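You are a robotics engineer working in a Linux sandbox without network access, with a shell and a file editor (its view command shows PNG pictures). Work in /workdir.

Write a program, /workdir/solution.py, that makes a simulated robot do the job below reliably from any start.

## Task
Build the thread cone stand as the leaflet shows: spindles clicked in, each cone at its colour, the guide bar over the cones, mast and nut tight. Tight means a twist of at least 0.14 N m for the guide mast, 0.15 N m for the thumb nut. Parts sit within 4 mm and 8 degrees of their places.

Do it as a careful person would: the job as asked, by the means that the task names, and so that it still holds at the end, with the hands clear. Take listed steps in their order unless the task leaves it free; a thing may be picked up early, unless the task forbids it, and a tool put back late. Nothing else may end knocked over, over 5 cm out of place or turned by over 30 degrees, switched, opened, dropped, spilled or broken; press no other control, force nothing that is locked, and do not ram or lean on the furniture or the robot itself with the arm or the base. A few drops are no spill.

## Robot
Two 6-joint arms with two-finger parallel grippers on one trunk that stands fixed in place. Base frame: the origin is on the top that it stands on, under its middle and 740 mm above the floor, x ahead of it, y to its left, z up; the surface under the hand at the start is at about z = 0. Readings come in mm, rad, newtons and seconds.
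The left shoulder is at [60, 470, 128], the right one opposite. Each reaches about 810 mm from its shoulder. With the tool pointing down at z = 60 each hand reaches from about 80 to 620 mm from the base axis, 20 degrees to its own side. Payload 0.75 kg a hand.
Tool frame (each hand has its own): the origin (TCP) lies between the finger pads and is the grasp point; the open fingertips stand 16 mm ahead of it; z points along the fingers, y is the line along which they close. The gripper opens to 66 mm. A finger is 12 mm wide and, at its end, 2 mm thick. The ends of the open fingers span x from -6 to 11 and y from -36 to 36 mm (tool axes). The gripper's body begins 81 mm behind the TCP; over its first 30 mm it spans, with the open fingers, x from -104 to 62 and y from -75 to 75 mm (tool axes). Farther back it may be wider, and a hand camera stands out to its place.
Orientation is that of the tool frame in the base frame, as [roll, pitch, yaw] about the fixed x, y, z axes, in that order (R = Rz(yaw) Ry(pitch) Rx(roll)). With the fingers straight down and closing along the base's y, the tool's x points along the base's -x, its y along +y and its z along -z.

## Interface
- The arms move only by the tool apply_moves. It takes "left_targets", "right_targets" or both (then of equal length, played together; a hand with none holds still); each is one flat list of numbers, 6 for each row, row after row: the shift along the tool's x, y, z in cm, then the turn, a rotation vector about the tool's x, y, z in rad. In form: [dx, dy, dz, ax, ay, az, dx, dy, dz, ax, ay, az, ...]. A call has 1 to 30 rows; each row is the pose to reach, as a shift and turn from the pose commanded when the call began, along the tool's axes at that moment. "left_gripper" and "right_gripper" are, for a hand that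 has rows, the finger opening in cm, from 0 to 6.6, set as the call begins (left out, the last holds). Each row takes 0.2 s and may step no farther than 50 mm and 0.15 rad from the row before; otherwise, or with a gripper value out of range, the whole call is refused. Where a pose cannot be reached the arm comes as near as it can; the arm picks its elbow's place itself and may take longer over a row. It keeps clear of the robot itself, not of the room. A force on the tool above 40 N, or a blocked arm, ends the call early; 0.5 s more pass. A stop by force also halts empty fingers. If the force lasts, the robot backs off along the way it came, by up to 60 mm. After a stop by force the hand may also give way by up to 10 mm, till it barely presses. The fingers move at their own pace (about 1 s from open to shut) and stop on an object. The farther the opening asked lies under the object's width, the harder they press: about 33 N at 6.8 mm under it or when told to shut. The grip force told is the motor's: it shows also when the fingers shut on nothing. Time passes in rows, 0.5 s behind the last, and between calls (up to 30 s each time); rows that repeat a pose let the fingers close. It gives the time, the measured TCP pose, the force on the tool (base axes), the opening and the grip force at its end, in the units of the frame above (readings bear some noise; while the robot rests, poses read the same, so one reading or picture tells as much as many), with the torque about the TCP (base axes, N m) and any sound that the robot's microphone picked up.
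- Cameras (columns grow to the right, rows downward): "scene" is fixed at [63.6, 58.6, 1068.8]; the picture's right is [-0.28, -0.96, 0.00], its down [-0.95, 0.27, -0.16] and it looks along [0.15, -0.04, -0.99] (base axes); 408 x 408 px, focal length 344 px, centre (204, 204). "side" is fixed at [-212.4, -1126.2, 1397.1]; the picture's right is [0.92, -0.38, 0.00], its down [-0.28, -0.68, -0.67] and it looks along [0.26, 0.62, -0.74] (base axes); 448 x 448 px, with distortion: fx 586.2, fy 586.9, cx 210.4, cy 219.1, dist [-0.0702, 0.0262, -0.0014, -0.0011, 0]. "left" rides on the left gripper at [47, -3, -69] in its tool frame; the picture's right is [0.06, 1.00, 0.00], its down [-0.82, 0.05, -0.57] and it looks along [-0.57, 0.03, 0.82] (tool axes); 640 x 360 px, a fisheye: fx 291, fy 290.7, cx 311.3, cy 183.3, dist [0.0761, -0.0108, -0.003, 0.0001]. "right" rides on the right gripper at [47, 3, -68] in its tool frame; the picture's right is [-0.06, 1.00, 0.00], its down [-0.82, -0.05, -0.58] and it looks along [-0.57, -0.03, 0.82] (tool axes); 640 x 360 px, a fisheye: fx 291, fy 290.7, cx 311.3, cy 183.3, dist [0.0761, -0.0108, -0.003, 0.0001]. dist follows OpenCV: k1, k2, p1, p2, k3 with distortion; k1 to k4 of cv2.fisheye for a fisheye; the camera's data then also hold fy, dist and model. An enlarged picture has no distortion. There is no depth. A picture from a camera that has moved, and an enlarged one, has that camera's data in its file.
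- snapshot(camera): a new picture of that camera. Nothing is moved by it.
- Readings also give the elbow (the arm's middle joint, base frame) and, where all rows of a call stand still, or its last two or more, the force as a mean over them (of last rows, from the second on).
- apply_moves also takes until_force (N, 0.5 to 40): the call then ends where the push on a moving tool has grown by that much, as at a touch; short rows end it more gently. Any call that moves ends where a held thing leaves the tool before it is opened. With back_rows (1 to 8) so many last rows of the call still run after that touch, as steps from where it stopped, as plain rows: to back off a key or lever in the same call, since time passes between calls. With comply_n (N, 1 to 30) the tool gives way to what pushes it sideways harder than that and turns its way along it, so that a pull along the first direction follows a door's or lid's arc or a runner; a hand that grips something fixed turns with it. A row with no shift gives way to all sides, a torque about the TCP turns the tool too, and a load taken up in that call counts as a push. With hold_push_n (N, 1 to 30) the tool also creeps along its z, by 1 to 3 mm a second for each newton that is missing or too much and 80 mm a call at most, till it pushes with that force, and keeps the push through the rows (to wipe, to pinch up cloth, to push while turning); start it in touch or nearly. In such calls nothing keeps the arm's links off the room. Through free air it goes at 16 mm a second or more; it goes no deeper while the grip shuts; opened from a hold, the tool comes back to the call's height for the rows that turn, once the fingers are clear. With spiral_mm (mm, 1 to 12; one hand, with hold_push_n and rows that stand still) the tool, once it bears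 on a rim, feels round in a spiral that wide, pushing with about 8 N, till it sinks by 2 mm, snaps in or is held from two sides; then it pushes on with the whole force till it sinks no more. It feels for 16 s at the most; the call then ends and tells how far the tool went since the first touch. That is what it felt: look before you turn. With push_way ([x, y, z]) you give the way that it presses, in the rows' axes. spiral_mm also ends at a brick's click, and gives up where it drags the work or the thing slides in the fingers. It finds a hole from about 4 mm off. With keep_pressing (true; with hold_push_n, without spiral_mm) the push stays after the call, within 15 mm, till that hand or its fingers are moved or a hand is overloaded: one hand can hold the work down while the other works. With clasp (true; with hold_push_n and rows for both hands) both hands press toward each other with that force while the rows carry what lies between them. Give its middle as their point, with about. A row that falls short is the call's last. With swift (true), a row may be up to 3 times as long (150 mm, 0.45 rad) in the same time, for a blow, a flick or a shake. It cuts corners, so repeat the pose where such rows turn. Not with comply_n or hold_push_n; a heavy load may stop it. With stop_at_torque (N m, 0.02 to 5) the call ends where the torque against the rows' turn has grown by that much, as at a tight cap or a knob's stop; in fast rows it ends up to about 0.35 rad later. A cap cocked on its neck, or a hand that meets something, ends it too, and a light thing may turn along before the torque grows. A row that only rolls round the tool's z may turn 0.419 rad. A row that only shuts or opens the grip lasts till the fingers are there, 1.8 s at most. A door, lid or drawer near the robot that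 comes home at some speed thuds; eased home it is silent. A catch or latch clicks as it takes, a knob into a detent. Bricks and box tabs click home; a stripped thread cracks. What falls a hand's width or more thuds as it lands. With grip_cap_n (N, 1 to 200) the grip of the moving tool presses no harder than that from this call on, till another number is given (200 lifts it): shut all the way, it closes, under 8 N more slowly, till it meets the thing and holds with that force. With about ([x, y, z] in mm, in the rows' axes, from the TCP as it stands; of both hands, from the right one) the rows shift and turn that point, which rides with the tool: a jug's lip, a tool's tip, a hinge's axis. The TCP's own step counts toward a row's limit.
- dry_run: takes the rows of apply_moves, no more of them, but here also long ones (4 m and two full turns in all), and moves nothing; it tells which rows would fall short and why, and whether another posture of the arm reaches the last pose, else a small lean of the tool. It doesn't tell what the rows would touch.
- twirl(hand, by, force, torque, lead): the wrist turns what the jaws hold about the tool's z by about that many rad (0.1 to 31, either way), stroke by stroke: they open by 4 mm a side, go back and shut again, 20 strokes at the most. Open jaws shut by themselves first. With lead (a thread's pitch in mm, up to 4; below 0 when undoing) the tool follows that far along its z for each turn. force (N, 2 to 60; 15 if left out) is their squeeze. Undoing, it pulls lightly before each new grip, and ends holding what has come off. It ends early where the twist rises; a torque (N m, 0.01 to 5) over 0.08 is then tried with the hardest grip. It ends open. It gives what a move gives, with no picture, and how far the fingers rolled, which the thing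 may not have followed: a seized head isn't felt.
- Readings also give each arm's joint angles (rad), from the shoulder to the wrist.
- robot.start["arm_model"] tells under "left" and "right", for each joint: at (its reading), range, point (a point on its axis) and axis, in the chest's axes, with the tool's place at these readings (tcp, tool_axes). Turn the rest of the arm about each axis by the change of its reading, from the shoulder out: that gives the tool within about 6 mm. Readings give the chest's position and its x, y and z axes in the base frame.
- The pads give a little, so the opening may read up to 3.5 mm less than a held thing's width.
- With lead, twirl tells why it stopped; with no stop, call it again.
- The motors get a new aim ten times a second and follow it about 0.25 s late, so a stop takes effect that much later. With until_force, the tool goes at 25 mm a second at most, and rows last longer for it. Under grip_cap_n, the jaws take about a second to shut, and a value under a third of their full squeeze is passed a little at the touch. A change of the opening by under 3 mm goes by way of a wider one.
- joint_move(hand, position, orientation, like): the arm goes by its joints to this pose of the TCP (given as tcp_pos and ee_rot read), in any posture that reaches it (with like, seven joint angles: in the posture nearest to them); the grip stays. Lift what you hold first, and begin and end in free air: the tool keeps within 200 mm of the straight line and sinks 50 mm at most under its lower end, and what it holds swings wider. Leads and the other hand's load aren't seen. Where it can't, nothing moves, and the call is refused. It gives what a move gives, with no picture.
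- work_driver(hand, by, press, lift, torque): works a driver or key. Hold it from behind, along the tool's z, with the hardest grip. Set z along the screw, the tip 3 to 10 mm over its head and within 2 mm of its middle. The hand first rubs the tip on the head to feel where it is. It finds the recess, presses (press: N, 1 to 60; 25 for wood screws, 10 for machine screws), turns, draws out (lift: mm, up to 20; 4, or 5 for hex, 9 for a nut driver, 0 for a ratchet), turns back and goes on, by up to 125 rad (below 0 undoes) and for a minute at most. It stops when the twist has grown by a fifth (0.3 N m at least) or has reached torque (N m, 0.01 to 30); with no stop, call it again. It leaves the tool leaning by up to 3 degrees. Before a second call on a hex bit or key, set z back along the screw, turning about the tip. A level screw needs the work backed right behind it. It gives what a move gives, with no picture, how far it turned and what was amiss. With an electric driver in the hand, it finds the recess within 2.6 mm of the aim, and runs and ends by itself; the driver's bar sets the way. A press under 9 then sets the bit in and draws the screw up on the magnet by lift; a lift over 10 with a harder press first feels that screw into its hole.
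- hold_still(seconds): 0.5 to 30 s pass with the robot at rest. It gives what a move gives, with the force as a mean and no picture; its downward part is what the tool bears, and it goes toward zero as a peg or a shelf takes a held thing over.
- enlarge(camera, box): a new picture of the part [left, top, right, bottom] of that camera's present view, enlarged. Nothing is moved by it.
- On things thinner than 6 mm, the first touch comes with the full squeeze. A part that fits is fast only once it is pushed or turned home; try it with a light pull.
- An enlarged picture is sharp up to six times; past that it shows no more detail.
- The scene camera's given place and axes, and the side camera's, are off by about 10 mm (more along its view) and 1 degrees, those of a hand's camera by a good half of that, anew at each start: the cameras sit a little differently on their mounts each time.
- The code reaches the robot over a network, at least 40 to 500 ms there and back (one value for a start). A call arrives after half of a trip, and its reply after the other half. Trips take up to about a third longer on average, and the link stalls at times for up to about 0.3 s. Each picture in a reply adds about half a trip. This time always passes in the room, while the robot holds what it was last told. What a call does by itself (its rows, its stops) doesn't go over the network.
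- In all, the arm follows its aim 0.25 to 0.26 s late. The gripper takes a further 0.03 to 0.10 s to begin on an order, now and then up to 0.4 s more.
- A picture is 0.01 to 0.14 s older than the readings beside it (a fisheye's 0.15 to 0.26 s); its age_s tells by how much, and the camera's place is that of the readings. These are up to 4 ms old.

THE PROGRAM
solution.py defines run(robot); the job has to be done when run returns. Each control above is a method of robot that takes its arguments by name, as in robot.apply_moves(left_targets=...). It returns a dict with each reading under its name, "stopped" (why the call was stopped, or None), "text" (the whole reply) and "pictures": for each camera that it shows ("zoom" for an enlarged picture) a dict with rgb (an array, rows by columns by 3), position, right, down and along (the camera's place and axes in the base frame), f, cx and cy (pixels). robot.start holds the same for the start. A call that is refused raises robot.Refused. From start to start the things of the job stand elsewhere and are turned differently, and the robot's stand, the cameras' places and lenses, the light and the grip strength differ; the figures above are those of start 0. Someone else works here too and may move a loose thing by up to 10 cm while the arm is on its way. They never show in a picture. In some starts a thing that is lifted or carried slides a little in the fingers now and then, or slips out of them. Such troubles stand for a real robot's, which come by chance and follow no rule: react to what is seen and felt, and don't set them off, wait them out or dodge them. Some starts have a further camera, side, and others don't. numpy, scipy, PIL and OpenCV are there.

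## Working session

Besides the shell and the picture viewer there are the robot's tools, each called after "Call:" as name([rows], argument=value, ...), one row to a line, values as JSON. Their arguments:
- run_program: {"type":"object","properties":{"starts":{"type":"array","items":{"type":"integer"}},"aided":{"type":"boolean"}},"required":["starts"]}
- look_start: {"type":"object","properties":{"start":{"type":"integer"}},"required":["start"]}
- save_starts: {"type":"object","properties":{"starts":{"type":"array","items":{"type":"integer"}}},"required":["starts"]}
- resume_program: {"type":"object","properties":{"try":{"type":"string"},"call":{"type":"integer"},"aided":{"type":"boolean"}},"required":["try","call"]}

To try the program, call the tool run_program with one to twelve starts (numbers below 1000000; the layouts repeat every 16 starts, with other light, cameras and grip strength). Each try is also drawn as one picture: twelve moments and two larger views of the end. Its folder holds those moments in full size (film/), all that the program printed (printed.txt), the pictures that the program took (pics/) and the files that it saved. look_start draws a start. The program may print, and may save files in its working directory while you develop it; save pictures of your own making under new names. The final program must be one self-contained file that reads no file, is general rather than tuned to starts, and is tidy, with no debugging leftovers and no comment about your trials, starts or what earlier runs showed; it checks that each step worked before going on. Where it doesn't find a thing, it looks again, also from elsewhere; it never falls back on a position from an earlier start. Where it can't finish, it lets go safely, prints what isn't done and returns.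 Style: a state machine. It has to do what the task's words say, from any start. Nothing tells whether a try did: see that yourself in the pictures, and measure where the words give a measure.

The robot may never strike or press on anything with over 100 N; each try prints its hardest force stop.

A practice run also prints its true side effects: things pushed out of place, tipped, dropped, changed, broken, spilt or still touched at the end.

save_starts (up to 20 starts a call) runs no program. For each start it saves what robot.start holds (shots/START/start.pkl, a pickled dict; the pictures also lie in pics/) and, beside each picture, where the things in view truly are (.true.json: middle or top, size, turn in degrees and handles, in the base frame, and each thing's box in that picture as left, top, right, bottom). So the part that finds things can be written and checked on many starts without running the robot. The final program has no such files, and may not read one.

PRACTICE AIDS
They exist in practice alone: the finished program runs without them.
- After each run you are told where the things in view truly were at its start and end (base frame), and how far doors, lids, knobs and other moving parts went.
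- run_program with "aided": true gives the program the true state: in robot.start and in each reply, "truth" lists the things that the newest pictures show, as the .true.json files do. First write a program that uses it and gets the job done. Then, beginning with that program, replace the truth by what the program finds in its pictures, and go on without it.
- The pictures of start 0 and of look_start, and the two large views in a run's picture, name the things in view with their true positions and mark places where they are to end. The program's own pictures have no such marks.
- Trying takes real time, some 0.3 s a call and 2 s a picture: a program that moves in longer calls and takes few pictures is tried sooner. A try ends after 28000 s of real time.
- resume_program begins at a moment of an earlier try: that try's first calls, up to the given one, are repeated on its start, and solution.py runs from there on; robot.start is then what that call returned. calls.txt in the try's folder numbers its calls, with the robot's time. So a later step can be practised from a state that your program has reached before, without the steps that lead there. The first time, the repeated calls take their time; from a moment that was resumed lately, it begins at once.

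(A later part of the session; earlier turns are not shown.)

```bash
cd /workdir; cat src/h_layout.py
```

```text
# ---------------------------------------------------------------- the parts and where they are

PAD = np.array([1.5, 0.0, 6.0])
ON_AXIS = np.array([0.0, 0.0, 6.0])
TIP_CORNERS = np.array([(-1.3, 0.0, 15.3), (8.6, 0.0, 15.3)])
BACK_OFF = 45.0


class Grasp:
    """A way to hold a part: the pads at a height on its axis, the fingers leaning off that axis.
    A bite limits how far the fingertips reach past the axis, for thin parts that lie."""

    def __init__(self, shape, height, lean, cost, bite=np.inf, pad=PAD):
        self.height, self.lean, self.cost = height, np.radians(lean), cost
        T = pose(DOWN @ about(1, -self.lean), height * UP) @ pose(p=-pad)
        forward = np.sign(T[0, 2])
        T[0, 3] -= forward * max((carry(T, TIP_CORNERS)[:, 0] * forward).max() - bite, 0)
        self.T = flat_pose(0, 0, np.pi / 2) @ T
        self.pad = carry(inverse(self.T), height * UP)
        self.width = 2 * shape.radius_at(np.clip(height + span(8, 1), 0.1, shape.height - 0.1)).max()
        self.opening = min(self.width + 18, 66.0)
        run = np.array([backed(self.T, distance) for distance in (0, 15, 30)])
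        self.possible = gaps(shape.blocks(np.eye(4)), placed(run, hand_balls(self.opening))).min() > 1


@dataclass(eq=False)
class Kind:
    """One sort of thing. Heights on the stand are those of its foot over the table."""

    name: str
    shape: Solid
    colour: tuple = None        # None for bare metal
    usual: tuple = (0,)         # tilts in degrees at which it is laid out ...
    raised: float = 0.0         # ... so far over the surface
    fallen: tuple = ()          # further tilts at which it may come to rest
    lying: float = 90.0         # its tilt on its side
    balance: float = 0.0        # the height of its middle of weight
    styles: list = ()           # ways to hold it
    guide: str = None           # the kind over whose top it goes
    play: float = 2.0           # how far off centre it still goes in
    entry: float = None         # where it meets the stand
    depth: float = 3.0          # so far under that it is in
    rest: float = None          # where it ends
    thread: float = 0.0         # how much of the way there is screwed
    head: float = None          # the height at which it is gripped for that

    def __post_init__(self):
        self.grasps = [grasp for grasp in (Grasp(self.shape, *style) for style in self.styles) if grasp.possible]
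        self.turning = Grasp(self.shape, self.head, 0, 0, pad=ON_AXIS) if self.thread else None


def styles(height, costs, *more):
    return [(height, lean, cost, *more) for lean, cost in costs.items()]


ANY_LEAN = {0: 2, 15: 0, 30: 1, 45: 4, 60: 9, -15: 3, -30: 5, -45: 7, -60: 12}
OVERTURNING = {lean: 10 for lean in (90, 120, 135, 150, -90, -120, -135, -150)}
KINDS = {kind.name: kind for kind in (
    Kind("cone", CONE, usual=(0, 95.9), lying=95.9, balance=36, play=4.0, entry=94.0, rest=33.0,
         styles=styles(56, ANY_LEAN) + styles(40, {45: 8, 60: 10, -45: 10, -60: 12, 90: 10})),
    Kind("rack", RACK, (160, 131, 80)),
    Kind("bar", BAR, (198, 194, 167), raised=10.0, fallen=(0,), balance=4.5, guide="mast", entry=192.0, rest=175.0,
         styles=styles(11.5, {0: 0}) + styles(12.5, {12: 3, -12: 3, 25: 8, -25: 8})),
    Kind("mast", MAST, fallen=(90.3,), lying=90.3, balance=73, entry=36.0, rest=BASE_TOP, thread=5.3, head=143,
         styles=styles(140, {0: 0, 15: 2, 30: 5, 45: 9, -15: 4}) + styles(85, {45: 12, 60: 12, -45: 14, -60: 14})),
    Kind("adapter", ADAPTER, (150, 147, 124), usual=(0, 23), fallen=(105.3, 180), lying=105.3, balance=13,
         guide="spindle", entry=94.0, rest=BASE_TOP, styles=styles(23, ANY_LEAN) + styles(16, OVERTURNING)),
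    Kind("nut", NUT, (44, 44, 38), fallen=(90, 180), balance=9, guide="mast", entry=192.0, depth=1.5, rest=184.0, thread=5.3,
         head=15, styles=styles(12, {0: 0}, np.inf, ON_AXIS) + styles(11, {30: 20, 45: 20, -45: 20}) + styles(6, OVERTURNING)),
    Kind("spindle", SPINDLE, usual=(), fallen=(90,), balance=40, entry=BASE_TOP, rest=13.0,
         styles=styles(54, {20: 2, 30: 0, 45: 4}) + styles(49, {53: 10, 60: 16}) + styles(44, {35: 12, 45: 12, 60: 14, -45: 18}, 1.8)))}


class Part:
    """A thing of the kit. Its pose T is None while it is lost; its seat is None while it is loose."""

    def __init__(self, name, thread_colour=None):
        self.kind, self.shape, self.thread_colour = KINDS[name], KINDS[name].shape, thread_colour
        self.colour = tuple(0.74 * np.array(THREAD_COLOURS[thread_colour])) if thread_colour else self.kind.colour
        self.T = self.seat = None
        self.doubt = 3.0
        self.failures = 0

    def __str__(self):
        return f"{self.thread_colour} cone" if self.thread_colour else self.kind.name


class Seat:
    """A place on the stand. Its part is fast once it is clicked in or tight, and done once it is seen to sit."""

    def __init__(self, name, y=0.0, thread_colour=None):
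        self.kind, self.y, self.thread_colour = KINDS[name], y, thread_colour
        self.part = None
        self.fast = self.done = False

    def __str__(self):
        return " ".join(filter(None, [self.thread_colour, self.kind.name, self.y and f"at {self.y:+.0f} mm"]))

    def takes(self, part):
        return part.kind is self.kind and part.thread_colour == self.thread_colour

    def fill(self, part, fast):
        self.part, self.fast, part.seat = part, fast, self

    def vacate(self):
        self.part.seat = None
        self.part, self.fast, self.done = None, False, False


class Layout(Bench):
    """All that is known to stand on the table."""

    def __init__(self):
        super().__init__()
        self.shoulders = []
        self.parts = [Part("cone", colour) for colour in THREAD_COLOURS]
        self.parts += [Part(name) for name in ["rack", "bar", "mast"] + 4 * ["adapter"] + ["nut"] + 4 * ["spindle"]]
        self.seats = []
        self.rests = None
        self.clutter, self.misled = [], []

    def list_seats(self, colours):
        """The seats in the leaflet's order of steps; colours are those of the labels, by seat."""
        self.seats = [Seat("mast")] + [Seat(name, y) for name in ("spindle", "adapter") for y in sorted(SEATS)]
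        self.seats += [Seat("cone", y, colours[y]) for y in sorted(SEATS, key=abs)] + [Seat("bar"), Seat("nut")]

    def part(self, name):
        return next(part for part in self.parts if part.kind.name == name)

    def lost(self):
        return [part for part in self.parts if part.T is None]

    def seat_pose(self, seat, z=None):
        return self.base @ pose(p=(0, seat.y, seat.kind.rest if z is None else z))

    def within(self, seat, T, height):
        """Whether the pose T is upright over the seat, with the foot no higher than that."""
        off = inverse(self.seat_pose(seat, height)) @ T
        return length(off[:2, 3]) < 4.5 and off[2, 3] < 0 and tilt_of(T) < 0.12

    def engaged(self, seat, T):
        return T is not None and self.within(seat, T, seat.kind.entry - seat.kind.depth)

    def sits(self, seat, T):
        return T is not None and self.within(seat, T, seat.kind.rest + (2.5 if seat.kind.thread else 4.5))

    def move_base(self, base):
        for part in self.parts:
            if part.seat:
                part.T = base @ inverse(self.base) @ part.T
        self.base = base

    def level(self, points):
        """The height of the surface under the points."""
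        on = [(np.abs(carry(inverse(T), points)[..., :2]) < half).all(-1) for T, half in ((self.base, BASE_HALF), (self.mat, MAT_HALF))]
        return np.select(on, [BASE_TOP, MAT_TOP], 0.0)

    def guide(self, seat):
        """The part over whose top the seat's part has to go, if any."""
        return next((other.part for other in self.seats if other.kind.name == seat.kind.guide and other.y == seat.y), None)

    def lift(self, part):
        """How far to lift a part to get it clear, also of the spindle or stud that it may be on."""
        seats = [seat for seat in self.seats if seat.kind is part.kind and length((self.seat_pose(seat) - part.T)[:2, 3]) < 12]
        return max([30.0] + [seat.kind.entry + 12 - part.T[2, 3] for seat in seats])

    def locate(self, view, doubt):
        """Corrects a view's predicted pose, and the base's. Gives the information gained, or None."""
        predicted, off = view.T, np.sqrt(np.diag(doubt)[:3].max())
        if off > 12:
            view.T = self.base @ inverse(self.search_base(view, self.base, 100, span(0.14, 0.02))[1]) @ view.T
        if off > 1.5 and self.fit_marks(view, np.r_[[15.0] * 3, [0.07] * 3]):
            doubt = np.diag(np.r_[[5.0] * 3, [0.03] * 3] ** 2)
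        information, base, on_base, on_mat = self.fit_edges(view, doubt, 0.7)
        if on_base + on_mat < 25:
            view.T = predicted
            return None
        self.move_base(base)
        return information

    def solids(self, *but):
        solids = [(BASE, self.base), (STUD, shifted(self.base, BASE_TOP * UP))]
        return solids + [(part.shape, part.T) for part in self.parts if part not in but and part.T is not None]

    def leaflet(self):
        """The leaflet leans back from just behind the mat."""
        foot = self.mat @ pose(about(1, np.radians(27)), (MAT_HALF[0] + 20, 0, 0))
        return block(foot @ pose(p=(150, 0, 150)), (150, 330, 170))

    def fixtures(self):
        """What stands round the work and is not to be touched."""
        x, y, _ = np.mean(self.shoulders, 0) - (60, 0, 0)
        blocks = [self.leaflet(), post(x, y, 40, 1200), post(x, y, 75, 30)]
        for x, y, _ in self.shoulders:
            blocks += [post(x, y, 112, 25), post(x, y, 82, 90), post(x, y, 62, 165)]
        return blocks + self.clutter

    def blocks(self, but=None):
        if self.base is None:
            return []
        blocks = [block(flat_pose(0, 0, 0, -50), (3000, 3000, 50)), block(self.mat, (*MAT_HALF, MAT_TOP))]
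        if self.rests is not None:
            blocks.append(block(self.rests, (21, 95, 10)))
        return blocks + self.fixtures() + [b for shape, T in self.solids(but) for b in shape.blocks(T)]


# ---------------------------------------------------------------- choosing hands and grasps

class Transfer:
    """One hand takes a part to its seat or, if seat is None, to a resting pose on the way."""

    def __init__(self, hand, part, grasp, turn_, seat, goal):
        self.hand, self.part, self.grasp, self.seat, self.goal = hand, part, grasp, seat, goal
        self.grip = turn_ @ grasp.T
        self.troubles = 0


class Planner:
    """Finds grasps that are free both where a part is and where it goes."""

    def __init__(self, layout, hands):
        self.layout, self.hands = layout, hands

    def rate(self, hand, part, T, grasps, rises, blocks):
        """The least cost of each grasp with the part at T, and the part's turn that gives it."""
        costs, turns = np.full(len(grasps), np.inf), [None] * len(grasps)
        for k, grasp in enumerate(grasps):
            tools = T @ part.shape.turns @ grasp.T
            slant = np.abs(tools[:, 2, 1])
            usable = np.nonzero((tools[:, 2, 2] < -0.45) & (slant < 0.4))[0]
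            if len(usable):
                runs = np.stack([tools, backed(tools, BACK_OFF)] + [shifted(tools, rise * UP) for rise in rises], 1)[usable]
                cost = Mover(hand, blocks, grasp.opening).rate(runs) + 40 * slant[usable]
                costs[k] = cost.min() + 0.3 * abs(grasp.height - part.kind.balance) * np.sin(tilt_of(T))
                turns[k] = part.shape.turns[usable[cost.argmin()]]
        return costs, turns

    def at_rest(self, part, T):
        blocks = self.layout.blocks(part)
        return [self.rate(hand, part, T, part.kind.grasps, [30], blocks) for hand in self.hands]

    def at_seat(self, part, seat):
        kind, blocks = part.kind, self.layout.blocks(part)
        drop = kind.entry - kind.rest
        costs = [self.rate(hand, part, self.layout.seat_pose(seat), kind.grasps, [drop / 2, drop + 22], blocks)[0] for hand in self.hands]
        return np.array(costs) + np.array([np.inf if kind.name == "nut" and grasp.lean else 0 for grasp in kind.grasps])

    def best(self, part, picks, places, seat, goal):
        """The cheapest transfer, and its cost."""
        total = np.array([costs for costs, _ in picks]) + places + [grasp.cost for grasp in part.kind.grasps]
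        if part.failures:
            total += np.random.default_rng(part.failures).uniform(0, 5 * min(part.failures, 4), total.shape)
        h, k = np.unravel_index(total.argmin(), total.shape)
        if not np.isfinite(total[h, k]):
            return np.inf, None
        return total[h, k], Transfer(self.hands[h], part, part.kind.grasps[k], picks[h][1][k], seat, goal)

    def screwing(self, seat):
        """The hand that can best turn the seat's part from above, and the tool's pose with the wrist wound back."""
        grasp, options = seat.kind.turning, []
        tools = self.layout.seat_pose(seat) @ seat.kind.shape.turns @ grasp.T
        for hand in self.hands:
            tool = tools[np.abs(hand.posture(tools)[:, 5]).argmin()]
            cost = Mover(hand, self.layout.blocks(seat.part), grasp.opening).rate(np.array([[tool, backed(tool, 35)]]))[0]
            options.append((cost, hand, tools[np.abs(hand.posture(tools)[:, 5] + hand.STROKE - 0.1).argmin()]))
        cost, hand, tool = min(options, key=lambda option: option[0])
        if not np.isfinite(cost):
            raise Trouble(f"no hand can turn the {seat}")
        return hand, tool

    def resting_poses(self, part, upright):
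        """Free spots on the mat for setting the part down, those between the arms first."""
        layout = self.layout
        spots = carry(layout.mat, grid(span(120, 15), span(360, 20), [0.0]))
        blocks = layout.blocks(part)[2:]
        extent = part.shape.radius if upright else part.shape.reach
        room = gaps(blocks, np.c_[spots[:, :2], np.full((len(spots), 2), (20.0, 0.0))][:, None]) - extent
        room = np.minimum(room, (MAT_HALF - np.abs(carry(inverse(layout.mat), spots)[:, :2])).min(1) + 8 - extent)
        reach = np.max([length(spots[:, :2] - shoulder[:2]) for shoulder in layout.shoulders], 0)
        chosen = []
        for i in np.argsort(reach - 2 * np.minimum(room, 30)):
            if room[i] > 12 and len(chosen) < 7 and all(length(spots[i] - other) > 50 for other in chosen):
                chosen.append(spots[i])
        if upright:
            return [part.shape.resting(x, y, MAT_TOP) for x, y, _ in chosen]
        return [part.shape.resting(x, y, MAT_TOP, azimuth, np.radians(part.kind.lying)) for x, y, _ in chosen[:3]
                for azimuth in np.arange(4) * np.pi / 2]

    def refuge(self, hand):
        """A resting pose at which the hand can leave what it holds, or None."""
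        part = hand.part
        for upright in (True, False) if part.kind.name != "spindle" else (False,):
            for T in self.resting_poses(part, upright):
                if np.isfinite(hand.tools_for(T, [30, 60])[1].min()):
                    return T
        return None

    def next_transfer(self, seats, parts):
        """The best transfer toward one of the seats, by way of a resting pose if there is no direct one."""
        pairs = [(seat, part) for seat in seats for part in parts if seat.takes(part)]
        picks = {part: self.at_rest(part, part.T) for part in {part for _, part in pairs}}
        places = {seat: self.at_seat(part, seat) for seat, part in dict(pairs).items()}
        options = []
        for seat, part in pairs:
            cost, transfer = self.best(part, picks[part], places[seat], seat, None)
            options.append((cost + 8 * seats.index(seat) + 10 * part.failures, transfer))
        cost, transfer = min(options, key=lambda option: option[0])
        if cost < 75:
            return transfer
        pairs.sort(key=lambda pair: np.min([costs for costs, _ in picks[pair[1]]]) + 10 * pair[1].failures)
        for seat, part in pairs[:4]:
            upright = tilt_of(part.T) < 2.3 and part.kind.name != "spindle"
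            for T in self.resting_poses(part, upright):
                there = self.at_rest(part, T)
                first, relay = self.best(part, picks[part], np.array([costs for costs, _ in there]), None, T)
                second = self.best(part, there, places[seat], seat, None)[0]
                if tilt_of(T) < tilt_of(part.T) - 1:
                    second = min(second, 150)
                options.append((max(first, second) + 25, relay))
            if min(cost for cost, _ in options) < 100:
                break
        cost, transfer = min(options, key=lambda option: option[0])
        if not np.isfinite(cost):
            raise Trouble(f"no hand can bring the {pairs[0][1]} to its seat")
        return transfer
```

```bash
cd /workdir; cat src/i_hand.py
```

```text
# ---------------------------------------------------------------- looking, taking, placing and screwing

class Hand(Arm):
    """An arm at work. While it has a part, hold is that part's pose in the tool's frame."""

    PARKED = np.array([0.86, -0.5, 1.92, 0.0, 1.74, 0.0])
    TOUR = [(-50, 60, 270, 0, 0, 0), (-40, 40, 180, -70, 15, 110), (-30, 30, 170, -20, 42, 120),
            (-40, 50, 170, 60, 20, 90), (-30, 60, 180, -30, 35, 180), (-10, 40, 180, -120, 35, 60)]
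    LOOKOUTS = [(65, 330, 15), (85, 225, 20), (45, 230, 30), (42, 380, 10), (10, 260, 20)]
    HOVER = 22.0
    STROKE = 2.8
    TIGHT = 0.2

    def __init__(self, link, side, layout):
        super().__init__(link, side)
        self.layout = layout
        self.mirror = 1 if side == "left" else -1
        self.home = self.PARKED * [self.mirror, 1, 1, 1, 1, 1]
        self.part = self.grasp = self.hold = None

    # ---- seeing

    def aimed(self, view):
        view.T = self.tool @ self.calibration.mount()
        view.hand = (self.tool, self.width)
        return view

    def look(self):
        """Takes a picture, and finds from the edges of base and mat where the hand truly is."""
        self.correction = np.eye(4)
        view = self.aimed(self.link.picture(self.side))
        information = self.layout.locate(view, self.calibration.doubt(self.q))
        if information is not None:
            self.calibration.learn(self.q, view.T, information)
            self.correction = view.T @ inverse(self.calibration.camera(self.q))
        return self.aimed(view)

    def lookouts(self):
        """Postures high over this arm's half of the table, from which the camera sees all of it."""
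        shoulder, postures = self.linkage.shoulder, []
        for azimuth, out, lean in self.LOOKOUTS:
            facing = about(2, np.radians(-self.mirror * azimuth))
            postures.append(self.posture(pose(facing @ about(1, np.radians(lean)) @ DOWN, shoulder + facing @ (out, 0, 125))))
        return postures

    def calibrate(self):
        """Looks at the base from several sides, with the fingers now open and now half shut."""
        shots = []
        for x, y, z, yaw, lean, side in self.TOUR:
            yaw, lean, side = np.radians([self.mirror * yaw, lean, self.mirror * side])
            R = about(2, side) @ about(1, lean) @ about(2, yaw - side) @ DOWN
            shifts = np.array(sorted(grid(span(40, 20) - 20, self.mirror * np.arange(0, 200, 20), [0, 40, 80]), key=length))
            stops = pose(R, self.layout.base[:3, 3] + (x, self.mirror * y, z) + shifts)
            free = np.isfinite(self.mover(66).rate(stops[:, None], 30.0))
            if free.any():
                opening = (66, 30)[len(shots) % 2]
                self.travel(stops[free.argmax()], opening)
                shots.append((self.look(), opening))
        if len(self.calibration.sightings) < 3:
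            raise Trouble(f"the {self.side} camera does not find the base")
        fit_mount(self.calibration, shots)

    def zoom(self, points):
        """An enlarged picture of the points."""
        size = self.lens.size
        uv = np.clip(self.aimed(self.lens).project(points), 0, size)
        side = np.clip(np.ptp(uv, axis=0).max() + 36, 80, size[1])
        low = np.clip((uv.max(0) + uv.min(0) - side) / 2, 0, size - side)
        return self.aimed(self.link.picture(self.side, [*low, *(low + side)]))

    def covers(self, but):
        held = [(self.part.shape, self.held)] if self.part not in (None, but) else []
        return self.layout.solids(but, self.part) + held

    def examine(self, part, T, spread, points=None):
        """The part's pose from an enlarged picture, or None if it does not show near T."""
        view = self.zoom(carry(T, part.shape.hull if points is None else points))
        view.covers = self.covers(part)
        for widening in (1, 3):
            found, score, _ = fit_shape(part.shape, T, spread * widening, [view])
            if score > 0.4:
                return found
        return None

    def viewpoints(self, part):
        """Yields None if the hand is near the part, then free poses from which it shows well, from two sides."""
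        middle, covers = carry(part.T, part.shape.middle), self.covers(part)
        if length(self.tool[:3, 3] - middle) < part.shape.height + 80:
            yield None
        tools = np.array([backed(pose(about(2, yaw) @ DOWN @ about(1, -lean), middle), part.shape.height / 2 + distance)
                          for yaw, lean, distance in grid(np.arange(12) * np.pi / 6, (0.0, 0.5), (50, 100))])
        costs, points, chosen = self.mover(66).rate(tools[:, None], 15.0), carry(part.T, part.shape.body), []
        for k in np.nonzero(np.isfinite(costs))[0]:
            self.lens.T, self.lens.hand, self.lens.covers = tools[k] @ self.calibration.mount(), (tools[k], 66), covers
            costs[k] += 60 * self.lens.hidden(points).mean() + 0.1 * length(self.lens.eye - middle)
        for k in np.argsort(costs)[:np.isfinite(costs).sum()]:
            if len(chosen) < 2 and all(length(difference(tools[k], other)[3:]) > 0.8 for other in chosen):
                chosen.append(tools[k])
                yield tools[k]

    def observe(self, part, spread):
        """The pose of a part that is about where it is believed: seen from here, or else from elsewhere."""
        for T in self.viewpoints(part):
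            if T is not None:
                self.travel(T, 66)
            self.look()
            found = self.examine(part, part.T, spread)
            if found is not None:
                return found
        return None

    @property
    def held(self):
        return self.tool @ self.hold

    @property
    def holds_something(self):
        return self.part is not None and self.width > 2.0

    def check_hold(self, slide=1.0):
        """Measures how the part sits in the fingers."""
        if not self.holds_something:
            raise Trouble(f"the {self.part} has slipped out of the fingers")
        x, y, z = self.tool[:3, :3].T
        spread = freedom(self.held, carry(self.tool, self.grasp.pad), [slide * x, 0.4 * y, slide * z],
                         [0.008 * x, 0.008 * z, slide * y / self.part.shape.reach])
        found = self.examine(self.part, self.held, spread)
        if found is None:
            raise Trouble(f"the {self.part} does not show in the fingers")
        self.hold = inverse(self.tool) @ found

    # ---- moving

    def mover(self, opening=0.0):
        load = placed(self.hold, self.part.shape.balls()) if self.part else None
        return Mover(self, self.layout.blocks(self.part), max(opening, self.width), load)

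    def travel(self, T, opening=None):
        self.correction = np.eye(4)
        self.go(self.posture(T), opening)

    def go(self, q, opening=None):
        if not self.command_known:
            self.renew_command()
        self.mover(opening or 0.0).go(q, opening)

    def withdraw(self):
        """From the start, with nothing seen yet: up and in, then round to the side."""
        self.renew_command()
        mover = Mover(self, [], 66)
        high = mover.raised(self.q, max(290 - self.tool[2, 3], 0), 60)
        corners = [self.q, high, np.r_[high[0], self.home[1:]], self.home]
        self.follow(np.concatenate([mover.between(a, b, 35) for a, b in zip(corners, corners[1:])]))

    def park(self):
        if np.abs(self.q - self.home).max() > 0.1:
            self.correction = np.eye(4)
            self.go(self.home)

    def settle(self, T, point, tolerance=0.8):
        """Steers a point of the tool to where it lies at the pose T, sideways more closely than in height."""
        for _ in range(4):
            miss = carry(T, point) - carry(self.tool, point)
            if miss[2] < -2.5:
                self.sink(point, -miss[2])
            elif miss[2] > 2.5:
                self.glide(T, 4)
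            elif length(miss[:2]) > tolerance:
                self.steer(point, miss[:2])

    def reach_in(self, T, pad, tolerance=0.8):
        """The last stretch to a grasp."""
        if self.mover().clearance(self.line(T, 6)).min() < -0.5:
            raise Trouble("something is in the way of the fingers")
        self.glide(backed(T, 12.0), 11)
        self.glide(T, 5)
        self.settle(T, pad, tolerance)

    def ease_to(self, T):
        """Glides to a pose nearby, unless the way there is tighter than where the hand is."""
        mover, path = self.mover(), self.line(T, 6)
        if self.linkage.slack(path).min() > 0 and mover.clearance(path).min() > min(mover.clearance(self.q) - 2, 5):
            self.glide(T, 6, free=False)

    def release(self, opening):
        """Opens the fingers and draws them back."""
        self.fingers(opening)
        self.part = None
        self.glide(backed(self.tool, BACK_OFF), 9)

    def back_off(self):
        """Gets clear of whatever the fingers may touch."""
        self.part = None
        if self.width < 60:
            self.fingers(self.width + 16)
        if self.tool[2, 3] < 260:
            self.ease_to(backed(self.tool, BACK_OFF))

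    # ---- taking and placing

    def pick(self, transfer):
        part, grasp = transfer.part, transfer.grasp
        self.travel(backed(part.T @ transfer.grip, BACK_OFF), grasp.opening)
        self.look()
        expected, part.T = part.T, self.examine(part, part.T, part.shape.wobble(part.T, part.doubt))
        if part.T is None:
            self.layout.misled.append((part.kind, expected))
            raise Trouble(f"the {part} is not where it was")
        part.doubt = 1.5
        if part.shape.apart(part.T, expected) > 12:
            raise Trouble(f"the {part} has shifted")
        self.reach_in(part.T @ transfer.grip, grasp.pad)
        self.shut(part, grasp)
        planned = inverse(transfer.grip)
        self.hold = nudged(planned, difference(inverse(self.tool) @ part.T, planned) * [1, 0, 1, 0, 1, 0])
        self.part, self.grasp = part, grasp
        self.glide(shifted(self.tool, self.layout.lift(part) * UP), 5, free=False)
        self.check_hold(1.5)

    def shut(self, part, grasp):
        self.fingers(0)
        if abs(self.width - grasp.width + 2.2) > 4.5 or self.width < 2:
            raise Trouble(f"the fingers did not close on the {part}")

    def regain(self):
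        """After a mishap: lifts the held part clear, and finds how it now sits in the fingers."""
        if self.mover().clearance(self.q) < 20:
            self.ease_to(shifted(self.tool, 25 * UP))
        self.look()
        self.check_hold(3.0)

    def tools_for(self, goal, rises):
        """The poses of the tool that put the held part at the goal, and their costs."""
        tools = goal @ self.part.shape.turns @ inverse(self.hold)
        runs = np.stack([tools, backed(tools, BACK_OFF)] + [shifted(tools, rise * UP) for rise in rises], 1)
        return tools, Mover(self, self.layout.blocks(self.part), self.grasp.opening).rate(runs, -0.5)

    def tool_for(self, goal, rises, wind=0.0):
        """The best of those poses; wind favours a wound-back wrist."""
        tools, costs = self.tools_for(goal, rises)
        if not np.isfinite(costs.min()):
            raise Trouble(f"the {self.part} cannot be placed as it is held")
        return tools[(costs + wind * self.posture(tools)[:, 5]).argmin()]

    def peek(self, tool, point):
        """A pose near the given one from which the held part does not hide the point."""
        marks = point + np.r_[3.5 * ring(6), [-6 * UP]]
        mover = self.mover()
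        for shift in sorted(grid(span(36, 9), span(36, 9), [0, 12]), key=length):
            T = shifted(tool, shift)
            camera = T @ self.calibration.mount()
            local = inverse(T @ self.hold)
            hidden = self.part.shape.hides(carry(local, camera[:3, 3]), carry(local, marks), 1.0)
            hidden |= fingers_hide(T, self.width, camera[:3, 3], marks)
            if not hidden.any() and self.lens.inside(self.lens.project(marks, camera), 10).all():
                if np.isfinite(mover.rate(np.array([[T, tool]]), 8.0)[0]):
                    return T
        return tool

    def find_mouth(self, seat):
        """Where the part's foot is to meet the stand; the top of a spindle or of the mast is measured."""
        mouth, guide = self.layout.seat_pose(seat, seat.kind.entry), self.layout.guide(seat)
        if guide:
            height = guide.shape.height
            spread = freedom(guide.T, guide.T[:3, 3], turns=np.eye(3)[:2] * 0.8 / height)
            found = self.examine(guide, guide.T, spread, grid(span(8, 8), span(8, 8), [height - 16, height + 4]))
            if found is not None:
                mouth[:2, 3] = carry(found, height * UP)[:2]
        return mouth

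    def feed(self, mouth, kind):
        """Centres the part's foot over the mouth and lowers it in. False if it stays on the rim."""
        foot = self.hold[:3, 3]
        for _ in range(7):
            miss, arc = (mouth - self.held)[:3, 3], self.levers(foot)[:, 1]
            aside = miss[:2] - miss[2] * arc[:2] / arc[2]
            if miss[2] > -1.2:
                self.glide(shifted(self.tool, np.r_[aside, miss[2] + 6]), 4)
            elif length(aside) > kind.play / 4:
                self.steer(foot, aside)
            else:
                break
        for beyond in (kind.depth + 1.5, 5.5):
            self.sink(foot, max((self.held - mouth)[2, 3], 0) + beyond)
            if (mouth - self.held)[2, 3] > kind.depth:
                return True
        return False

    def turn_at(self, T):
        """The held part's turn about the z of T, as far as that turn does not matter."""
        yaw = yaw_of(inverse(T) @ self.held)
        return np.pi * round(yaw / np.pi) if isinstance(self.part.shape, Slab) else yaw

    def lower(self, goal):
        """Slides the held part straight down to the goal's level and on till it rests."""
        drop = (self.held - goal)[2, 3] - 2
        if drop > 3:
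            self.glide(shifted(self.tool, -drop * UP), 5, free=False)
        stuck = False
        for _ in range(6):
            pressed, stuck = stuck, self.sink(self.hold[:3, 3], 6.0 if stuck else 3.5) < 1.5
            if stuck and (pressed or (self.held - goal)[2, 3] < 2.5):
                break

    def enter(self, seat):
        """Brings the held part into its seat's mouth."""
        layout, kind = self.layout, seat.kind
        drop = kind.entry - kind.rest
        tool = self.tool_for(layout.seat_pose(seat), [drop / 2, drop + self.HOVER], 4.0 * (kind.name == "nut"))
        hover = shifted(tool, (drop + self.HOVER) * UP)
        if kind.guide:
            hover = self.peek(hover, layout.seat_pose(seat, kind.entry)[:3, 3])
        self.travel(hover)
        for aside in np.r_[np.zeros((2, 3)), 1.5 * ring(5)]:
            self.look()
            self.check_hold()
            mouth = shifted(self.find_mouth(seat), aside)
            over = mouth @ pose(about(2, self.turn_at(mouth))) @ inverse(self.hold)
            self.glide(shifted(over, 14 * UP))
            self.glide(shifted(over, 5 * UP), 4)
            if self.feed(mouth, kind):
                return
            self.glide(shifted(self.tool, 10 * UP), 5, free=False)
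            self.glide(hover)
        raise Trouble(f"the {self.part} does not go onto its seat")

    def set_down(self, goal):
        """Puts the held part on the mat at the goal."""
        self.travel(shifted(self.tool_for(goal, [30]), 30 * UP))
        self.look()
        self.check_hold()
        T = goal @ pose(about(2, self.turn_at(goal))) @ inverse(self.hold)
        self.glide(shifted(T, 5 * UP), 7)
        self.lower(goal)
        self.part.T, self.part.doubt = self.held, 2.0
        self.release(self.grasp.opening)

    def lay_down(self):
        """Lowers whatever is held till it touches, and lets go of it."""
        pad = self.grasp.pad
        while carry(self.tool, pad)[2] > self.layout.level(self.tool[:3, 3]) + 14 and self.holds_something:
            before = self.tool[2, 3]
            self.glide(shifted(self.tool, -7 * UP), 4, free=False)
            if before - self.tool[2, 3] < 3.5 and self.sink(pad, 5.0) < 1.5:
                break
        self.part.T = None
        self.back_off()

    # ---- screwing

    def twist(self):
        return -float(self.read("ft_torque") @ self.tool[:3, 2])

    def stroke(self):
        """One clockwise stroke with what the fingers hold. Gives the twist at which it came to a stop, or 0."""
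        while not self.spin(self.STROKE, 0.22, stop_at_torque=0.1):
            twists = []
            while len(twists) < 12 and self.command[5] < self.STROKE + 0.15:
                self.spin(self.command[5] + 0.05)
                twists.append(self.twist())
                if len(twists) > 3 and not 0.1 < np.mean(twists[-4:]) < 0.4:
                    break
            if len(twists) > 3 and np.mean(twists[-6:]) > 0.1:
                return np.mean(twists[-6:])
            if self.command[5] > self.STROKE - 0.2:
                break
        return 0.0

    def screw(self, part, T):
        """Turns the part, stroke by stroke, from the tool's pose T till it is tight."""
        grasp = part.kind.turning
        self.travel(backed(T, 35), grasp.opening)
        self.look()
        self.reach_in(T, grasp.pad)
        for _ in range(12):
            self.shut(part, grasp)
            twist = self.stroke()
            self.fingers(grasp.opening)
            if twist > self.TIGHT:
                return self.glide(backed(self.tool, 35), 8)
            if part.kind.guide:
                self.glide(backed(self.tool, 10), 5)
            self.spin(-self.STROKE)
            T = pose(T[:3, :3] @ about(2, yaw_of(inverse(T) @ self.tool)), T[:3, 3])
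            if part.kind.guide:
                self.glide(T, 4)
            self.settle(T, grasp.pad, 1.3)
        raise Trouble(f"the {part} does not get tight")

    def swing(self, bar, goal):
        """Turns the bar about the mast to the goal, with the fingers as a loose fork."""
        forks = np.array([pose(p=(0, y, 0)) @ turn_ @ bar.kind.grasps[0].T for y in (-84, 84) for turn_ in BAR.turns])
        tools = blend(bar.T, goal, np.linspace(0, 1, 8)) @ forks[:, None]
        costs = Mover(self, self.layout.blocks(bar), 44).rate(np.concatenate([backed(tools[:, :1], 35), tools], 1))
        if not np.isfinite(costs.min()):
            raise Trouble(f"the {self.side} hand cannot turn the bar")
        tools = tools[costs.argmin()]
        self.travel(backed(tools[0], 35), 44)
        self.look()
        self.reach_in(tools[0], PAD, 2.0)
        self.fingers(2 * BAR.half[0] + 1)
        self.follow(self.posture(tools), free=False)
        self.settle(tools[-1], PAD)
        bar.T = goal
        self.release(36)

    def clicked(self):
        return [sound for sound in self.link.heard if sound in ("snap", "pop")][-1:] == ["snap"]

    def click(self):
        """Pushes the held spindle till it is heard to snap in."""
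        for push in (4, 5.5, 7, 8):
            if not self.clicked():
                self.sink(self.hold[:3, 3], push)
        if not self.clicked():
            raise Trouble("the spindle does not click in")
```

```bash
cd /workdir; cat src/j_survey.py src/k_job.py
```

```text
# ---------------------------------------------------------------- finding things

TABLE = ((-20, 600), (-620, 600))


def table_view(link, camera):
    """A sharp picture of the table, pieced together from enlarged parts of a fixed camera's view."""
    view = link.picture(camera)
    points = grid(*(np.arange(*limits, 20) for limits in TABLE), [0, 90])
    uv = view.project(points)
    uv = uv[view.inside(uv)]
    zoom, low = 1.05 / view.scale(points.mean(0)), uv.min(0)
    counts = np.ceil(np.ptp(uv, axis=0) / view.size * zoom - 0.2)
    side = np.ceil((np.ptp(uv, axis=0) / counts).max()) + 3
    corners = np.clip(low + grid(*map(np.arange, counts)) * (side - 3), 0, view.size - side).round()
    coarse = cv2.resize(view.rgb, None, fx=zoom, fy=zoom, interpolation=cv2.INTER_CUBIC).clip(0, 255)
    view.rgb, view.size = coarse.copy(), np.array(coarse.shape[1::-1])
    view.focal, view.centre = view.focal * zoom, view.centre * zoom
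    for corner in corners:
        if ((uv > corner) & (uv < corner + side)).all(1).sum() > 12:
            tile = link.picture(camera, [*corner, *(corner + side)])
            scale = view.focal / tile.focal
            warp = np.c_[np.diag(scale), view.centre - scale * tile.centre]
            sharp = cv2.warpAffine(tile.rgb, warp, coarse.shape[1::-1], flags=cv2.INTER_CUBIC, borderMode=cv2.BORDER_REPLICATE)
            inside = cv2.warpAffine(np.ones(tile.rgb.shape[:2], np.float32), warp, coarse.shape[1::-1]) > 0.99
            view.rgb[inside] = (sharp[inside] * np.median((coarse[inside] + 1) / (sharp[inside].clip(0) + 1), 0)).clip(0, 255)
    return view


def colour_misfit(seen, wanted):
    """How unlike logarithmic colours are to a wanted one; brightness counts less than hue."""
    off = seen - np.log(np.asarray(wanted) + 10)
    brightness = off.mean(-1)
    return np.hypot(length(off - brightness[..., None]) / 0.12, brightness / 0.45)


class Finder:
    """Finds things in one located view."""

    SURE, EXPECTED = 0.45, 0.37

    def __init__(self, layout, view):
        self.layout, self.view = layout, view
        smooth = cv2.GaussianBlur(view.rgb, (0, 0), 1.0)
        self.colours = np.log(smooth * np.exp(np.log(BASE_COLOUR) - layout.base_colour(view)) + 10).astype(np.float32)
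        self.scale = view.scale(view.on_level(view.size / 2, 0.0))
        small = cv2.resize(smooth, None, fx=0.25 / self.scale, fy=0.25 / self.scale, interpolation=cv2.INTER_AREA).astype(np.uint8)
        ground = cv2.resize(cv2.medianBlur(small, 37), smooth.shape[1::-1]).astype(np.float32)
        self.odd = np.minimum(length(np.log(smooth + 20) - np.log(ground + 20)) / 0.25, 1)
        self.news = np.ones_like(self.odd)
        spots = grid(*(np.arange(*limits, 3) for limits in TABLE), [0])
        spots = spots[view.inside(view.project(spots), -20) & (unit(spots - view.eye) @ view.T[:3, 2] > 0.5)]
        self.spots = spots[gaps(layout.fixtures(), np.c_[spots + 10 * UP, np.full(len(spots), 3.0)][:, None]) > 0]

    def colour(self, points):
        return np.median(sample(self.colours, self.view.project(points)), -2)

    def known(self):
        """1 where the picture shows a thing that is known."""
        known = np.zeros_like(self.odd)
        for shape, T in self.layout.solids():
            points = carry(T, shape.hull)
            if shape is not BASE and (carry(inverse(self.view.T), points)[:, 2] > 10).all():
                cv2.fillConvexPoly(known, cv2.convexHull(self.view.project(points).round().astype(np.int32)), 1)
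        return known

    def compare(self, colours, known):
        """Marks as news what differs from an earlier picture, or was covered in it."""
        change = self.colours - colours
        change = length(change - cv2.blur(change, (151, 151))) / 0.1
        self.news = np.maximum(np.clip(change - 0.5, 0, 1), known).astype(np.float32)

    def stances(self, shape, tilts, raised=0.0):
        """Ways for a shape to rest, each some poses over the origin and the spots to which they may be shifted."""
        local = carry(inverse(self.layout.mat), self.spots)[:, :2]
        beyond = (np.abs(local) - MAT_HALF).max(1)
        spots = self.spots + np.outer(self.layout.level(self.spots) + raised, UP)
        stances = []
        for tilt in np.radians(tilts):
            if 0 < tilt < 1:
                for azimuth in np.arange(4) * np.pi / 2:
                    outward = about(2, azimuth)[:2, 0]
                    at_edge = (np.abs(local @ outward - MAT_HALF @ np.abs(outward) - 7) < 12) & (beyond < 19)
                    stances.append(([shape.resting(0, 0, 0, azimuth + yaw_of(self.layout.mat), tilt)], self.spots[at_edge]))
            elif np.sin(tilt) < 0.1 and isinstance(shape, Round):
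                stances.append(([shape.resting(0, 0, 0, 0, tilt)], spots[(beyond < 0) | (beyond > shape.radius_at(0.1) - 5)]))
            else:
                count = int(2 * np.pi * shape.reach / 10)
                stances.append(([shape.resting(0, 0, 0, 2 * np.pi * k / count, tilt) for k in range(count)], spots))
        return stances

    def guesses(self, part, stances, weight=1.0):
        """Poses at which the part's outline and colour show, the likeliest first."""
        view, shape, evidence = self.view, part.shape, weight * self.odd * (1 - self.known())
        if part.colour:
            evidence *= np.clip(2 - colour_misfit(self.colours, part.colour), 0, 1).astype(np.float32)
        size = int(np.clip(1.5 * shape.radius_at(0.1) * self.scale, 5, 40))
        nearby, filled, guesses = cv2.blur(evidence, (size, size)), [], []
        for poses, spots in stances:
            spots = spots[sample(nearby, view.project(spots + carry(poses[0], shape.middle))) > 0.12]
            filled += [(T, spots, sample(evidence, view.project(spots[:, None] + carry(T, shape.body))).mean(1)) for T in poses]
        least = max([0.2] + [0.35 * share.max(initial=0) for _, _, share in filled])
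        for T, spots, share in filled:
            kept = np.argsort(-share)[:min((share > least).sum(), 30000 // len(filled))]
            spots, share = spots[kept], share[kept]
            cell = np.unique(np.floor(spots[:, :2] / (0.2 * view.eye[2])), axis=0, return_inverse=True)[1].ravel()
            for k in np.unique(cell):
                poses = shifted(T, spots[cell == k])
                sighting = Sighting(shape, shifted(T, spots[cell == k].mean(0)), view, whole=True)
                merit = sighting.likeness(poses, 2.0) / max(sighting.weights.sum(), 1) + 0.15 * share[cell == k]
                for _ in range(4):
                    best = merit.argmax()
                    guesses.append((merit[best], poses[best]))
                    merit[length(poses[:, :3, 3] - poses[best, :3, 3]) < shape.radius] = -1
        return [T for merit, T in sorted(guesses, key=lambda guess: -guess[0]) if merit > 0.3]

    def shown(self, shape, T):
        """The share of a shape's edges that this view would show."""
        return Sighting(shape, T, self.view).weights.sum() / max(Sighting(shape, T, self.view, whole=True).weights.sum(), 1)

    def fit(self, part, T):
        """The score of the pose near T that suits the picture best, and that pose."""
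        shape = part.shape
        T, agreed, _ = fit_shape(shape, T, shape.wobble(T, 2.5, 0.05), [self.view], 300)
        sighting = Sighting(shape, T, self.view)
        likeness = sighting.likeness(T[None], 0.8)[0] / max(sighting.weights.sum(), 1)
        score = (agreed + likeness) / 2 * min(self.shown(shape, T) + 0.25, 1)
        if part.colour:
            score -= 0.2 * max(colour_misfit(self.colour(carry(T, shape.body)), part.colour) - 0.6, 0)
        misled = sum(kind is part.kind and shape.apart(T, other) < 15 for kind, other in self.layout.misled)
        return score - 0.04 * misled ** 2, T

    def find(self, parts, guesses, least=SURE):
        """Gives lost parts of one look the best of the guessed poses that are borne out."""
        shape, tried, fits = parts[0].shape, [], []
        self.view.covers = self.layout.solids()
        taken = [carry(part.T, shape.middle) for part in self.layout.parts if part.shape is shape and part.T is not None]
        for T in guesses:
            middle = carry(T, shape.middle)
            if sum(length(middle - other) < max(shape.radius, 15) for other in tried) < 3 and len(tried) < 4 + 4 * len(parts):
                tried.append(middle)
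                fits.append(self.fit(parts[0], T))
        for score, T in sorted(fits, key=lambda fit: -fit[0]):
            lost, middle = [part for part in parts if part.T is None], carry(T, shape.middle)
            if lost and score > least and all(length(middle - other) > 1.6 * shape.radius for other in taken):
                lost[0].T, lost[0].doubt = T, 3.0
                taken.append(middle)

    def clutter(self):
        """Posts that cover the big coloured things beside the mat."""
        x, y = (np.arange(low - 100, high + 100, 5) for low, high in TABLE)
        points = grid(x, y, [30])
        uv = self.view.project(points)
        hues = sample(self.colours, uv)
        hues -= hues.mean(1, keepdims=True)
        beyond = (np.abs(carry(inverse(self.layout.mat), points)[:, :2]) - MAT_HALF).max(1)
        beside = self.view.inside(uv) & (beyond > 0) & (sample(self.known(), uv) < 0.5)
        coloured = beside & (length(hues - np.median(hues[beside & (beyond < 60)], 0)) > 0.3)
        coloured = cv2.morphologyEx(coloured.reshape(len(x), len(y)).astype(np.uint8), cv2.MORPH_CLOSE, np.ones((3, 3)))
        depth = 5 * cv2.distanceTransform(np.pad(coloured, 1), cv2.DIST_L2, 5)[1:-1, 1:-1].ravel()
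        open_, posts = (depth > 31) & (beyond < 150), []
        while open_.any() and len(posts) < 10:
            k = np.where(open_, depth - 0.1 * beyond, -np.inf).argmax()
            posts.append(post(*points[k, :2], depth[k] + 8, min(depth[k] + 10, 65)))
            open_ &= length(points - points[k]) > depth[k]
        return posts


class Surveyor:
    """Keeps the layout up to date from pictures of the table."""

    DOUBT = np.diag(np.r_[[15.0] * 3, [0.02] * 3] ** 2)

    def __init__(self, layout):
        self.layout = layout
        self.cameras, self.backgrounds = {}, {}

    def anchor(self, view, doubt):
        """Finds base and mat for the first time, and reads the labels. False if they do not show."""
        layout, told = self.layout, view.T
        score, layout.base = layout.search_base(view, flat_pose(300, 0, 0), 200, span(np.pi, 0.04))
        if score > 0.6 and layout.fit_marks(view, np.sqrt(np.diag(doubt))):
            layout.fit_edges(view, doubt)
            layout.mat = layout.search_mat(view)[1]
            _, base, on_base, on_mat = layout.fit_edges(view, doubt, 4.0, (7, 7, 4, 2.5))
            if on_base > 25 and on_mat > 100:
                back = pose(about(2, difference(told, view.T)[5]))
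                back = shifted(back, (told[:3, 3] - carry(back, view.eye)) * [1, 1, 0])
                layout.base, layout.mat, view.T = back @ base, back @ layout.mat, back @ view.T
                self.read_labels(Finder(layout, view))
                return True
        layout.base = layout.mat = None
        return False

    def read_labels(self, finder):
        seen = np.array([finder.colour(carry(self.layout.base, grid(span(3, 3) - 38, span(12, 4) + y, [BASE_TOP]))) for y in SEATS])
        order = linear_sum_assignment(np.array([colour_misfit(seen, colour) for colour in THREAD_COLOURS.values()]).T)[1]
        self.layout.list_seats({y: list(THREAD_COLOURS)[k] for y, k in zip(SEATS, order)})

    def follow_base(self, view):
        """Finds the base again, in a view whose pose is known."""
        layout = self.layout
        score, base = layout.search_base(view, layout.base, 120, span(0.8, 0.04))
        if score > 0.6 and BASE.apart(base, layout.base) > 8:
            layout.move_base(base)
        _, base, on_base, _ = layout.fit_edges(view, 0.01 * self.DOUBT, 3.0, (7, 7, 4, 2.5))
        if on_base > 25:
            layout.move_base(base)

    def survey(self, camera, view):
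        """Takes in a fixed camera's picture."""
        layout = self.layout
        if camera in self.cameras:
            view.T = self.cameras[camera]
            self.follow_base(view)
        elif not (self.anchor(view, self.DOUBT) if layout.base is None else layout.locate(view, self.DOUBT) is not None):
            return
        self.cameras[camera] = view.T
        finder = Finder(layout, view)
        if camera in self.backgrounds:
            finder.compare(*self.backgrounds[camera])
        self.take_stock(finder, camera in self.backgrounds)
        self.backgrounds.setdefault(camera, (finder.colours, finder.known()))
        if camera == "scene":
            layout.clutter = finder.clutter()

    def wanted(self):
        """The lost parts, in groups that look alike."""
        lost = self.layout.lost()
        return [[part for part in lost if str(part) == look] for look in dict.fromkeys(map(str, lost))]

    def places(self, parts):
        """Where parts may stand that are not on the table: in the rack or, once handled, on an open seat."""
        layout, kind, rack = self.layout, parts[0].kind, self.layout.part("rack").T
        places = [rack @ pose(p=(0, y, 4)) for y in RACK_HOLES] if kind.name == "spindle" and rack is not None else []
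        seats = [seat for seat in layout.seats if seat.kind is kind and not seat.part and any(part.failures for part in parts)]
        return places + [layout.seat_pose(seat, kind.rest + kind.thread) for seat in seats]

    def take_stock(self, finder, may_have_fallen):
        """Checks the loose parts in view, and looks for those that are lost or have gone."""
        layout, gone = self.layout, {}
        for part in layout.parts:
            finder.view.covers = layout.solids(part)
            if part.T is not None and not part.seat and finder.shown(part.shape, part.T) > 0.6:
                score, T = finder.fit(part, part.T)
                if score < finder.EXPECTED or part.shape.apart(T, part.T) > 6:
                    gone[part], part.T = part.T, None
        for parts in self.wanted():
            finder.find(parts, self.places(parts), finder.EXPECTED)
            if any(part.T is None for part in parts):
                kind = parts[0].kind
                finder.find(parts, finder.guesses(parts[0], finder.stances(kind.shape, kind.usual, kind.raised)))
        for parts in self.wanted() if may_have_fallen else ():
            kind = parts[0].kind
            finder.find(parts, finder.guesses(parts[0], finder.stances(kind.shape, kind.fallen), finder.news))
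        for part, T in gone.items():
            if part.T is None:
                part.T = T
        if layout.rests is None and layout.part("bar").T is not None:
            layout.rests = shifted(layout.part("bar").T, -KINDS["bar"].raised * UP)


# ---------------------------------------------------------------- the state machine

class Job:
    """Each state is a method that does its work and returns the next state."""

    PATIENCE = 16

    def __init__(self, robot):
        self.link, self.layout = Link(robot), Layout()
        self.hands = [Hand(self.link, side, self.layout) for side in ("left", "right")]
        self.layout.shoulders = [hand.linkage.shoulder for hand in self.hands]
        self.planner, self.surveyor = Planner(self.layout, self.hands), Surveyor(self.layout)
        self.hand, self.seat, self.transfer = self.hands[0], None, None
        self.troubles = self.in_a_row = 0

    def run(self, state):
        while state:
            try:
                state = state()
            except (Trouble, ArithmeticError, IndexError, ValueError, cv2.error) as trouble:
                print(f"{state.__name__}: {trouble}")
                self.troubles += 1
                self.in_a_row += 1
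                state = self.recover if self.in_a_row < self.PATIENCE else self.give_up

    def use(self, hand):
        """Only one arm is over the table at a time."""
        if hand is not self.hand:
            self.hand.park()
        self.hand = hand
        return hand

    def begin(self):
        for hand in self.hands:
            self.hand = hand
            hand.withdraw()
        return self.survey

    def survey(self):
        """Looks over the table with the fixed cameras."""
        for hand in self.hands:
            hand.park()
        self.transfer = None
        for camera in ("scene", "side"):
            if camera in self.link.robot.start["pictures"] and (camera == "scene" or self.layout.lost()):
                self.surveyor.survey(camera, table_view(self.link, camera))
        return self.search if self.layout.base is None else self.calibrate

    def calibrate(self):
        for k, hand in enumerate(self.hands):
            if hand.calibration.mount_sighting is None:
                self.use(hand).calibrate()
                self.layout.shoulders[k] = hand.linkage.shoulder + hand.calibration.theta[10:13]
        return self.search if self.layout.lost() else self.choose

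    def search(self):
        """Looks for what is lost with the hands' cameras."""
        for hand in self.hands:
            for q in hand.lookouts():
                if self.layout.base is None:
                    self.use(hand).go(q, 66)
                    if self.surveyor.anchor(hand.aimed(self.link.picture(hand.side)), hand.calibration.doubt(hand.q)):
                        return self.survey
                elif self.layout.lost():
                    self.use(hand).go(q, 66)
                    self.surveyor.take_stock(Finder(self.layout, hand.look()), self.troubles > 0)
        return self.give_up if self.layout.base is None else self.choose

    def choose(self):
        """Decides on the next step of the leaflet."""
        layout, self.transfer = self.layout, None
        seats = [seat for seat in layout.seats if not seat.done]
        if not seats:
            return self.straighten
        self.seat = seats[0]
        seats = [seat for seat in seats if seat.kind is self.seat.kind]
        loose = [part for part in layout.parts if part.T is not None and not part.seat and any(seat.takes(part) for seat in seats)]
        if self.seat.kind.thread and loose and layout.engaged(self.seat, loose[0].T):
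            self.seat.fill(loose[0], False)
        for seat in seats:
            if seat.part:
                self.seat = seat
                return self.inspect
        if not loose:
            self.in_a_row += 4
            raise Trouble(f"no part for the {self.seat} is to be found")
        self.transfer = self.planner.next_transfer(seats, loose)
        return self.pick

    def pick(self):
        self.use(self.transfer.hand).pick(self.transfer)
        return self.place if self.transfer.seat else self.set_down

    def set_down(self):
        self.hand.set_down(self.transfer.goal)
        return self.choose

    def place(self):
        hand, seat = self.hand, self.transfer.seat
        self.link.heard.clear()
        hand.enter(seat)
        if seat.kind.name == "nut":
            hand.stroke()
        else:
            hand.lower(self.layout.seat_pose(seat, seat.kind.rest + seat.kind.thread))
        if seat.kind.name == "spindle":
            hand.click()
        return self.let_go

    def let_go(self):
        hand, self.seat = self.hand, self.transfer.seat
        hand.part.T = hand.held
        self.seat.fill(hand.part, False)
        hand.release(hand.grasp.opening)
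        self.seat.fast = hand.clicked() if self.seat.kind.name == "spindle" else not self.seat.kind.thread
        return self.inspect

    def inspect(self):
        """Checks the part on the seat; one that sits wrong is loose again."""
        layout, seat, part = self.layout, self.seat, self.seat.part
        part.T = self.hand.observe(part, part.shape.wobble(part.T, 1.5))
        if seat.fast and layout.sits(seat, part.T):
            seat.done, self.in_a_row = True, self.in_a_row * (seat.kind.name == "nut")
            part.T = layout.seat_pose(seat) @ pose(about(2, yaw_of(inverse(layout.base) @ part.T)))
            return self.choose
        if seat.kind.thread and layout.engaged(seat, part.T):
            return self.straighten if seat.kind.guide else self.fasten
        seat.vacate()
        raise Trouble(f"the {part} does not sit right")

    def straighten(self):
        """Brings the bar into line over the cones, where it is not."""
        layout, bar, nut = self.layout, self.layout.part("bar"), self.layout.seats[-1]
        for _ in range(3):
            found = self.hand.observe(bar, freedom(bar.T, bar.T[:3, 3], 0.5 * np.eye(3), np.diag([0.004, 0.01, 0.1])))
            if found is None:
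                raise Trouble("the bar does not show on the mast")
            askew = np.arctan(np.tan(yaw_of(inverse(layout.base) @ found)))
            bar.T = layout.seat_pose(bar.seat) @ pose(about(2, askew))
            if abs(askew) < (0.03 if nut.done else 0.02):
                return self.finish if nut.done else self.fasten
            nut.fast = nut.done = False
            self.hand.swing(bar, layout.seat_pose(bar.seat))
        raise Trouble("the bar does not stay in line")

    def fasten(self):
        seat = self.seat
        hand, T = self.planner.screwing(seat)
        self.use(hand).screw(seat.part, T)
        seat.part.T, seat.fast = self.layout.seat_pose(seat), True
        return self.inspect

    def recover(self):
        """After any trouble: saves a part that is still held; else gets clear and looks anew."""
        hand, transfer = self.hand, self.transfer
        if hand.holds_something:
            transfer.troubles += 1
            if transfer.seat and self.layout.engaged(transfer.seat, hand.held):
                return self.let_go
            return self.carry_on if transfer.troubles < 5 else self.put_away
        if transfer:
            transfer.part.failures += 1
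        if hand.part:
            hand.part.T = None
        hand.back_off()
        return self.survey

    def carry_on(self):
        self.hand.regain()
        return self.place if self.transfer.seat else self.set_down

    def put_away(self):
        """Sets down a part that does not get to its goal, to take it anew."""
        hand, part = self.hand, self.hand.part
        part.failures += 1
        spot = self.planner.refuge(hand) if self.transfer.troubles < 8 else None
        if spot is not None and self.transfer.troubles < 6:
            hand.set_down(spot)
            return self.survey
        if spot is not None:
            hand.travel(shifted(hand.tool_for(spot, [60]), 60 * UP))
        hand.lay_down()
        return self.survey

    def give_up(self):
        hand = self.hand
        if self.in_a_row < self.PATIENCE + 2:
            hand.lay_down() if hand.holds_something else hand.back_off()
        return self.finish

    def finish(self):
        if self.in_a_row < self.PATIENCE + 4:
            self.hand.park()
        missing = [str(seat) for seat in self.layout.seats if not seat.done] if self.layout.seats else ["all (no base found)"]
        print("Not done: " + ", ".join(missing) if missing else "The stand is built.")
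        return None


def run(robot):
    job = Job(robot)
    job.run(job.begin)
```

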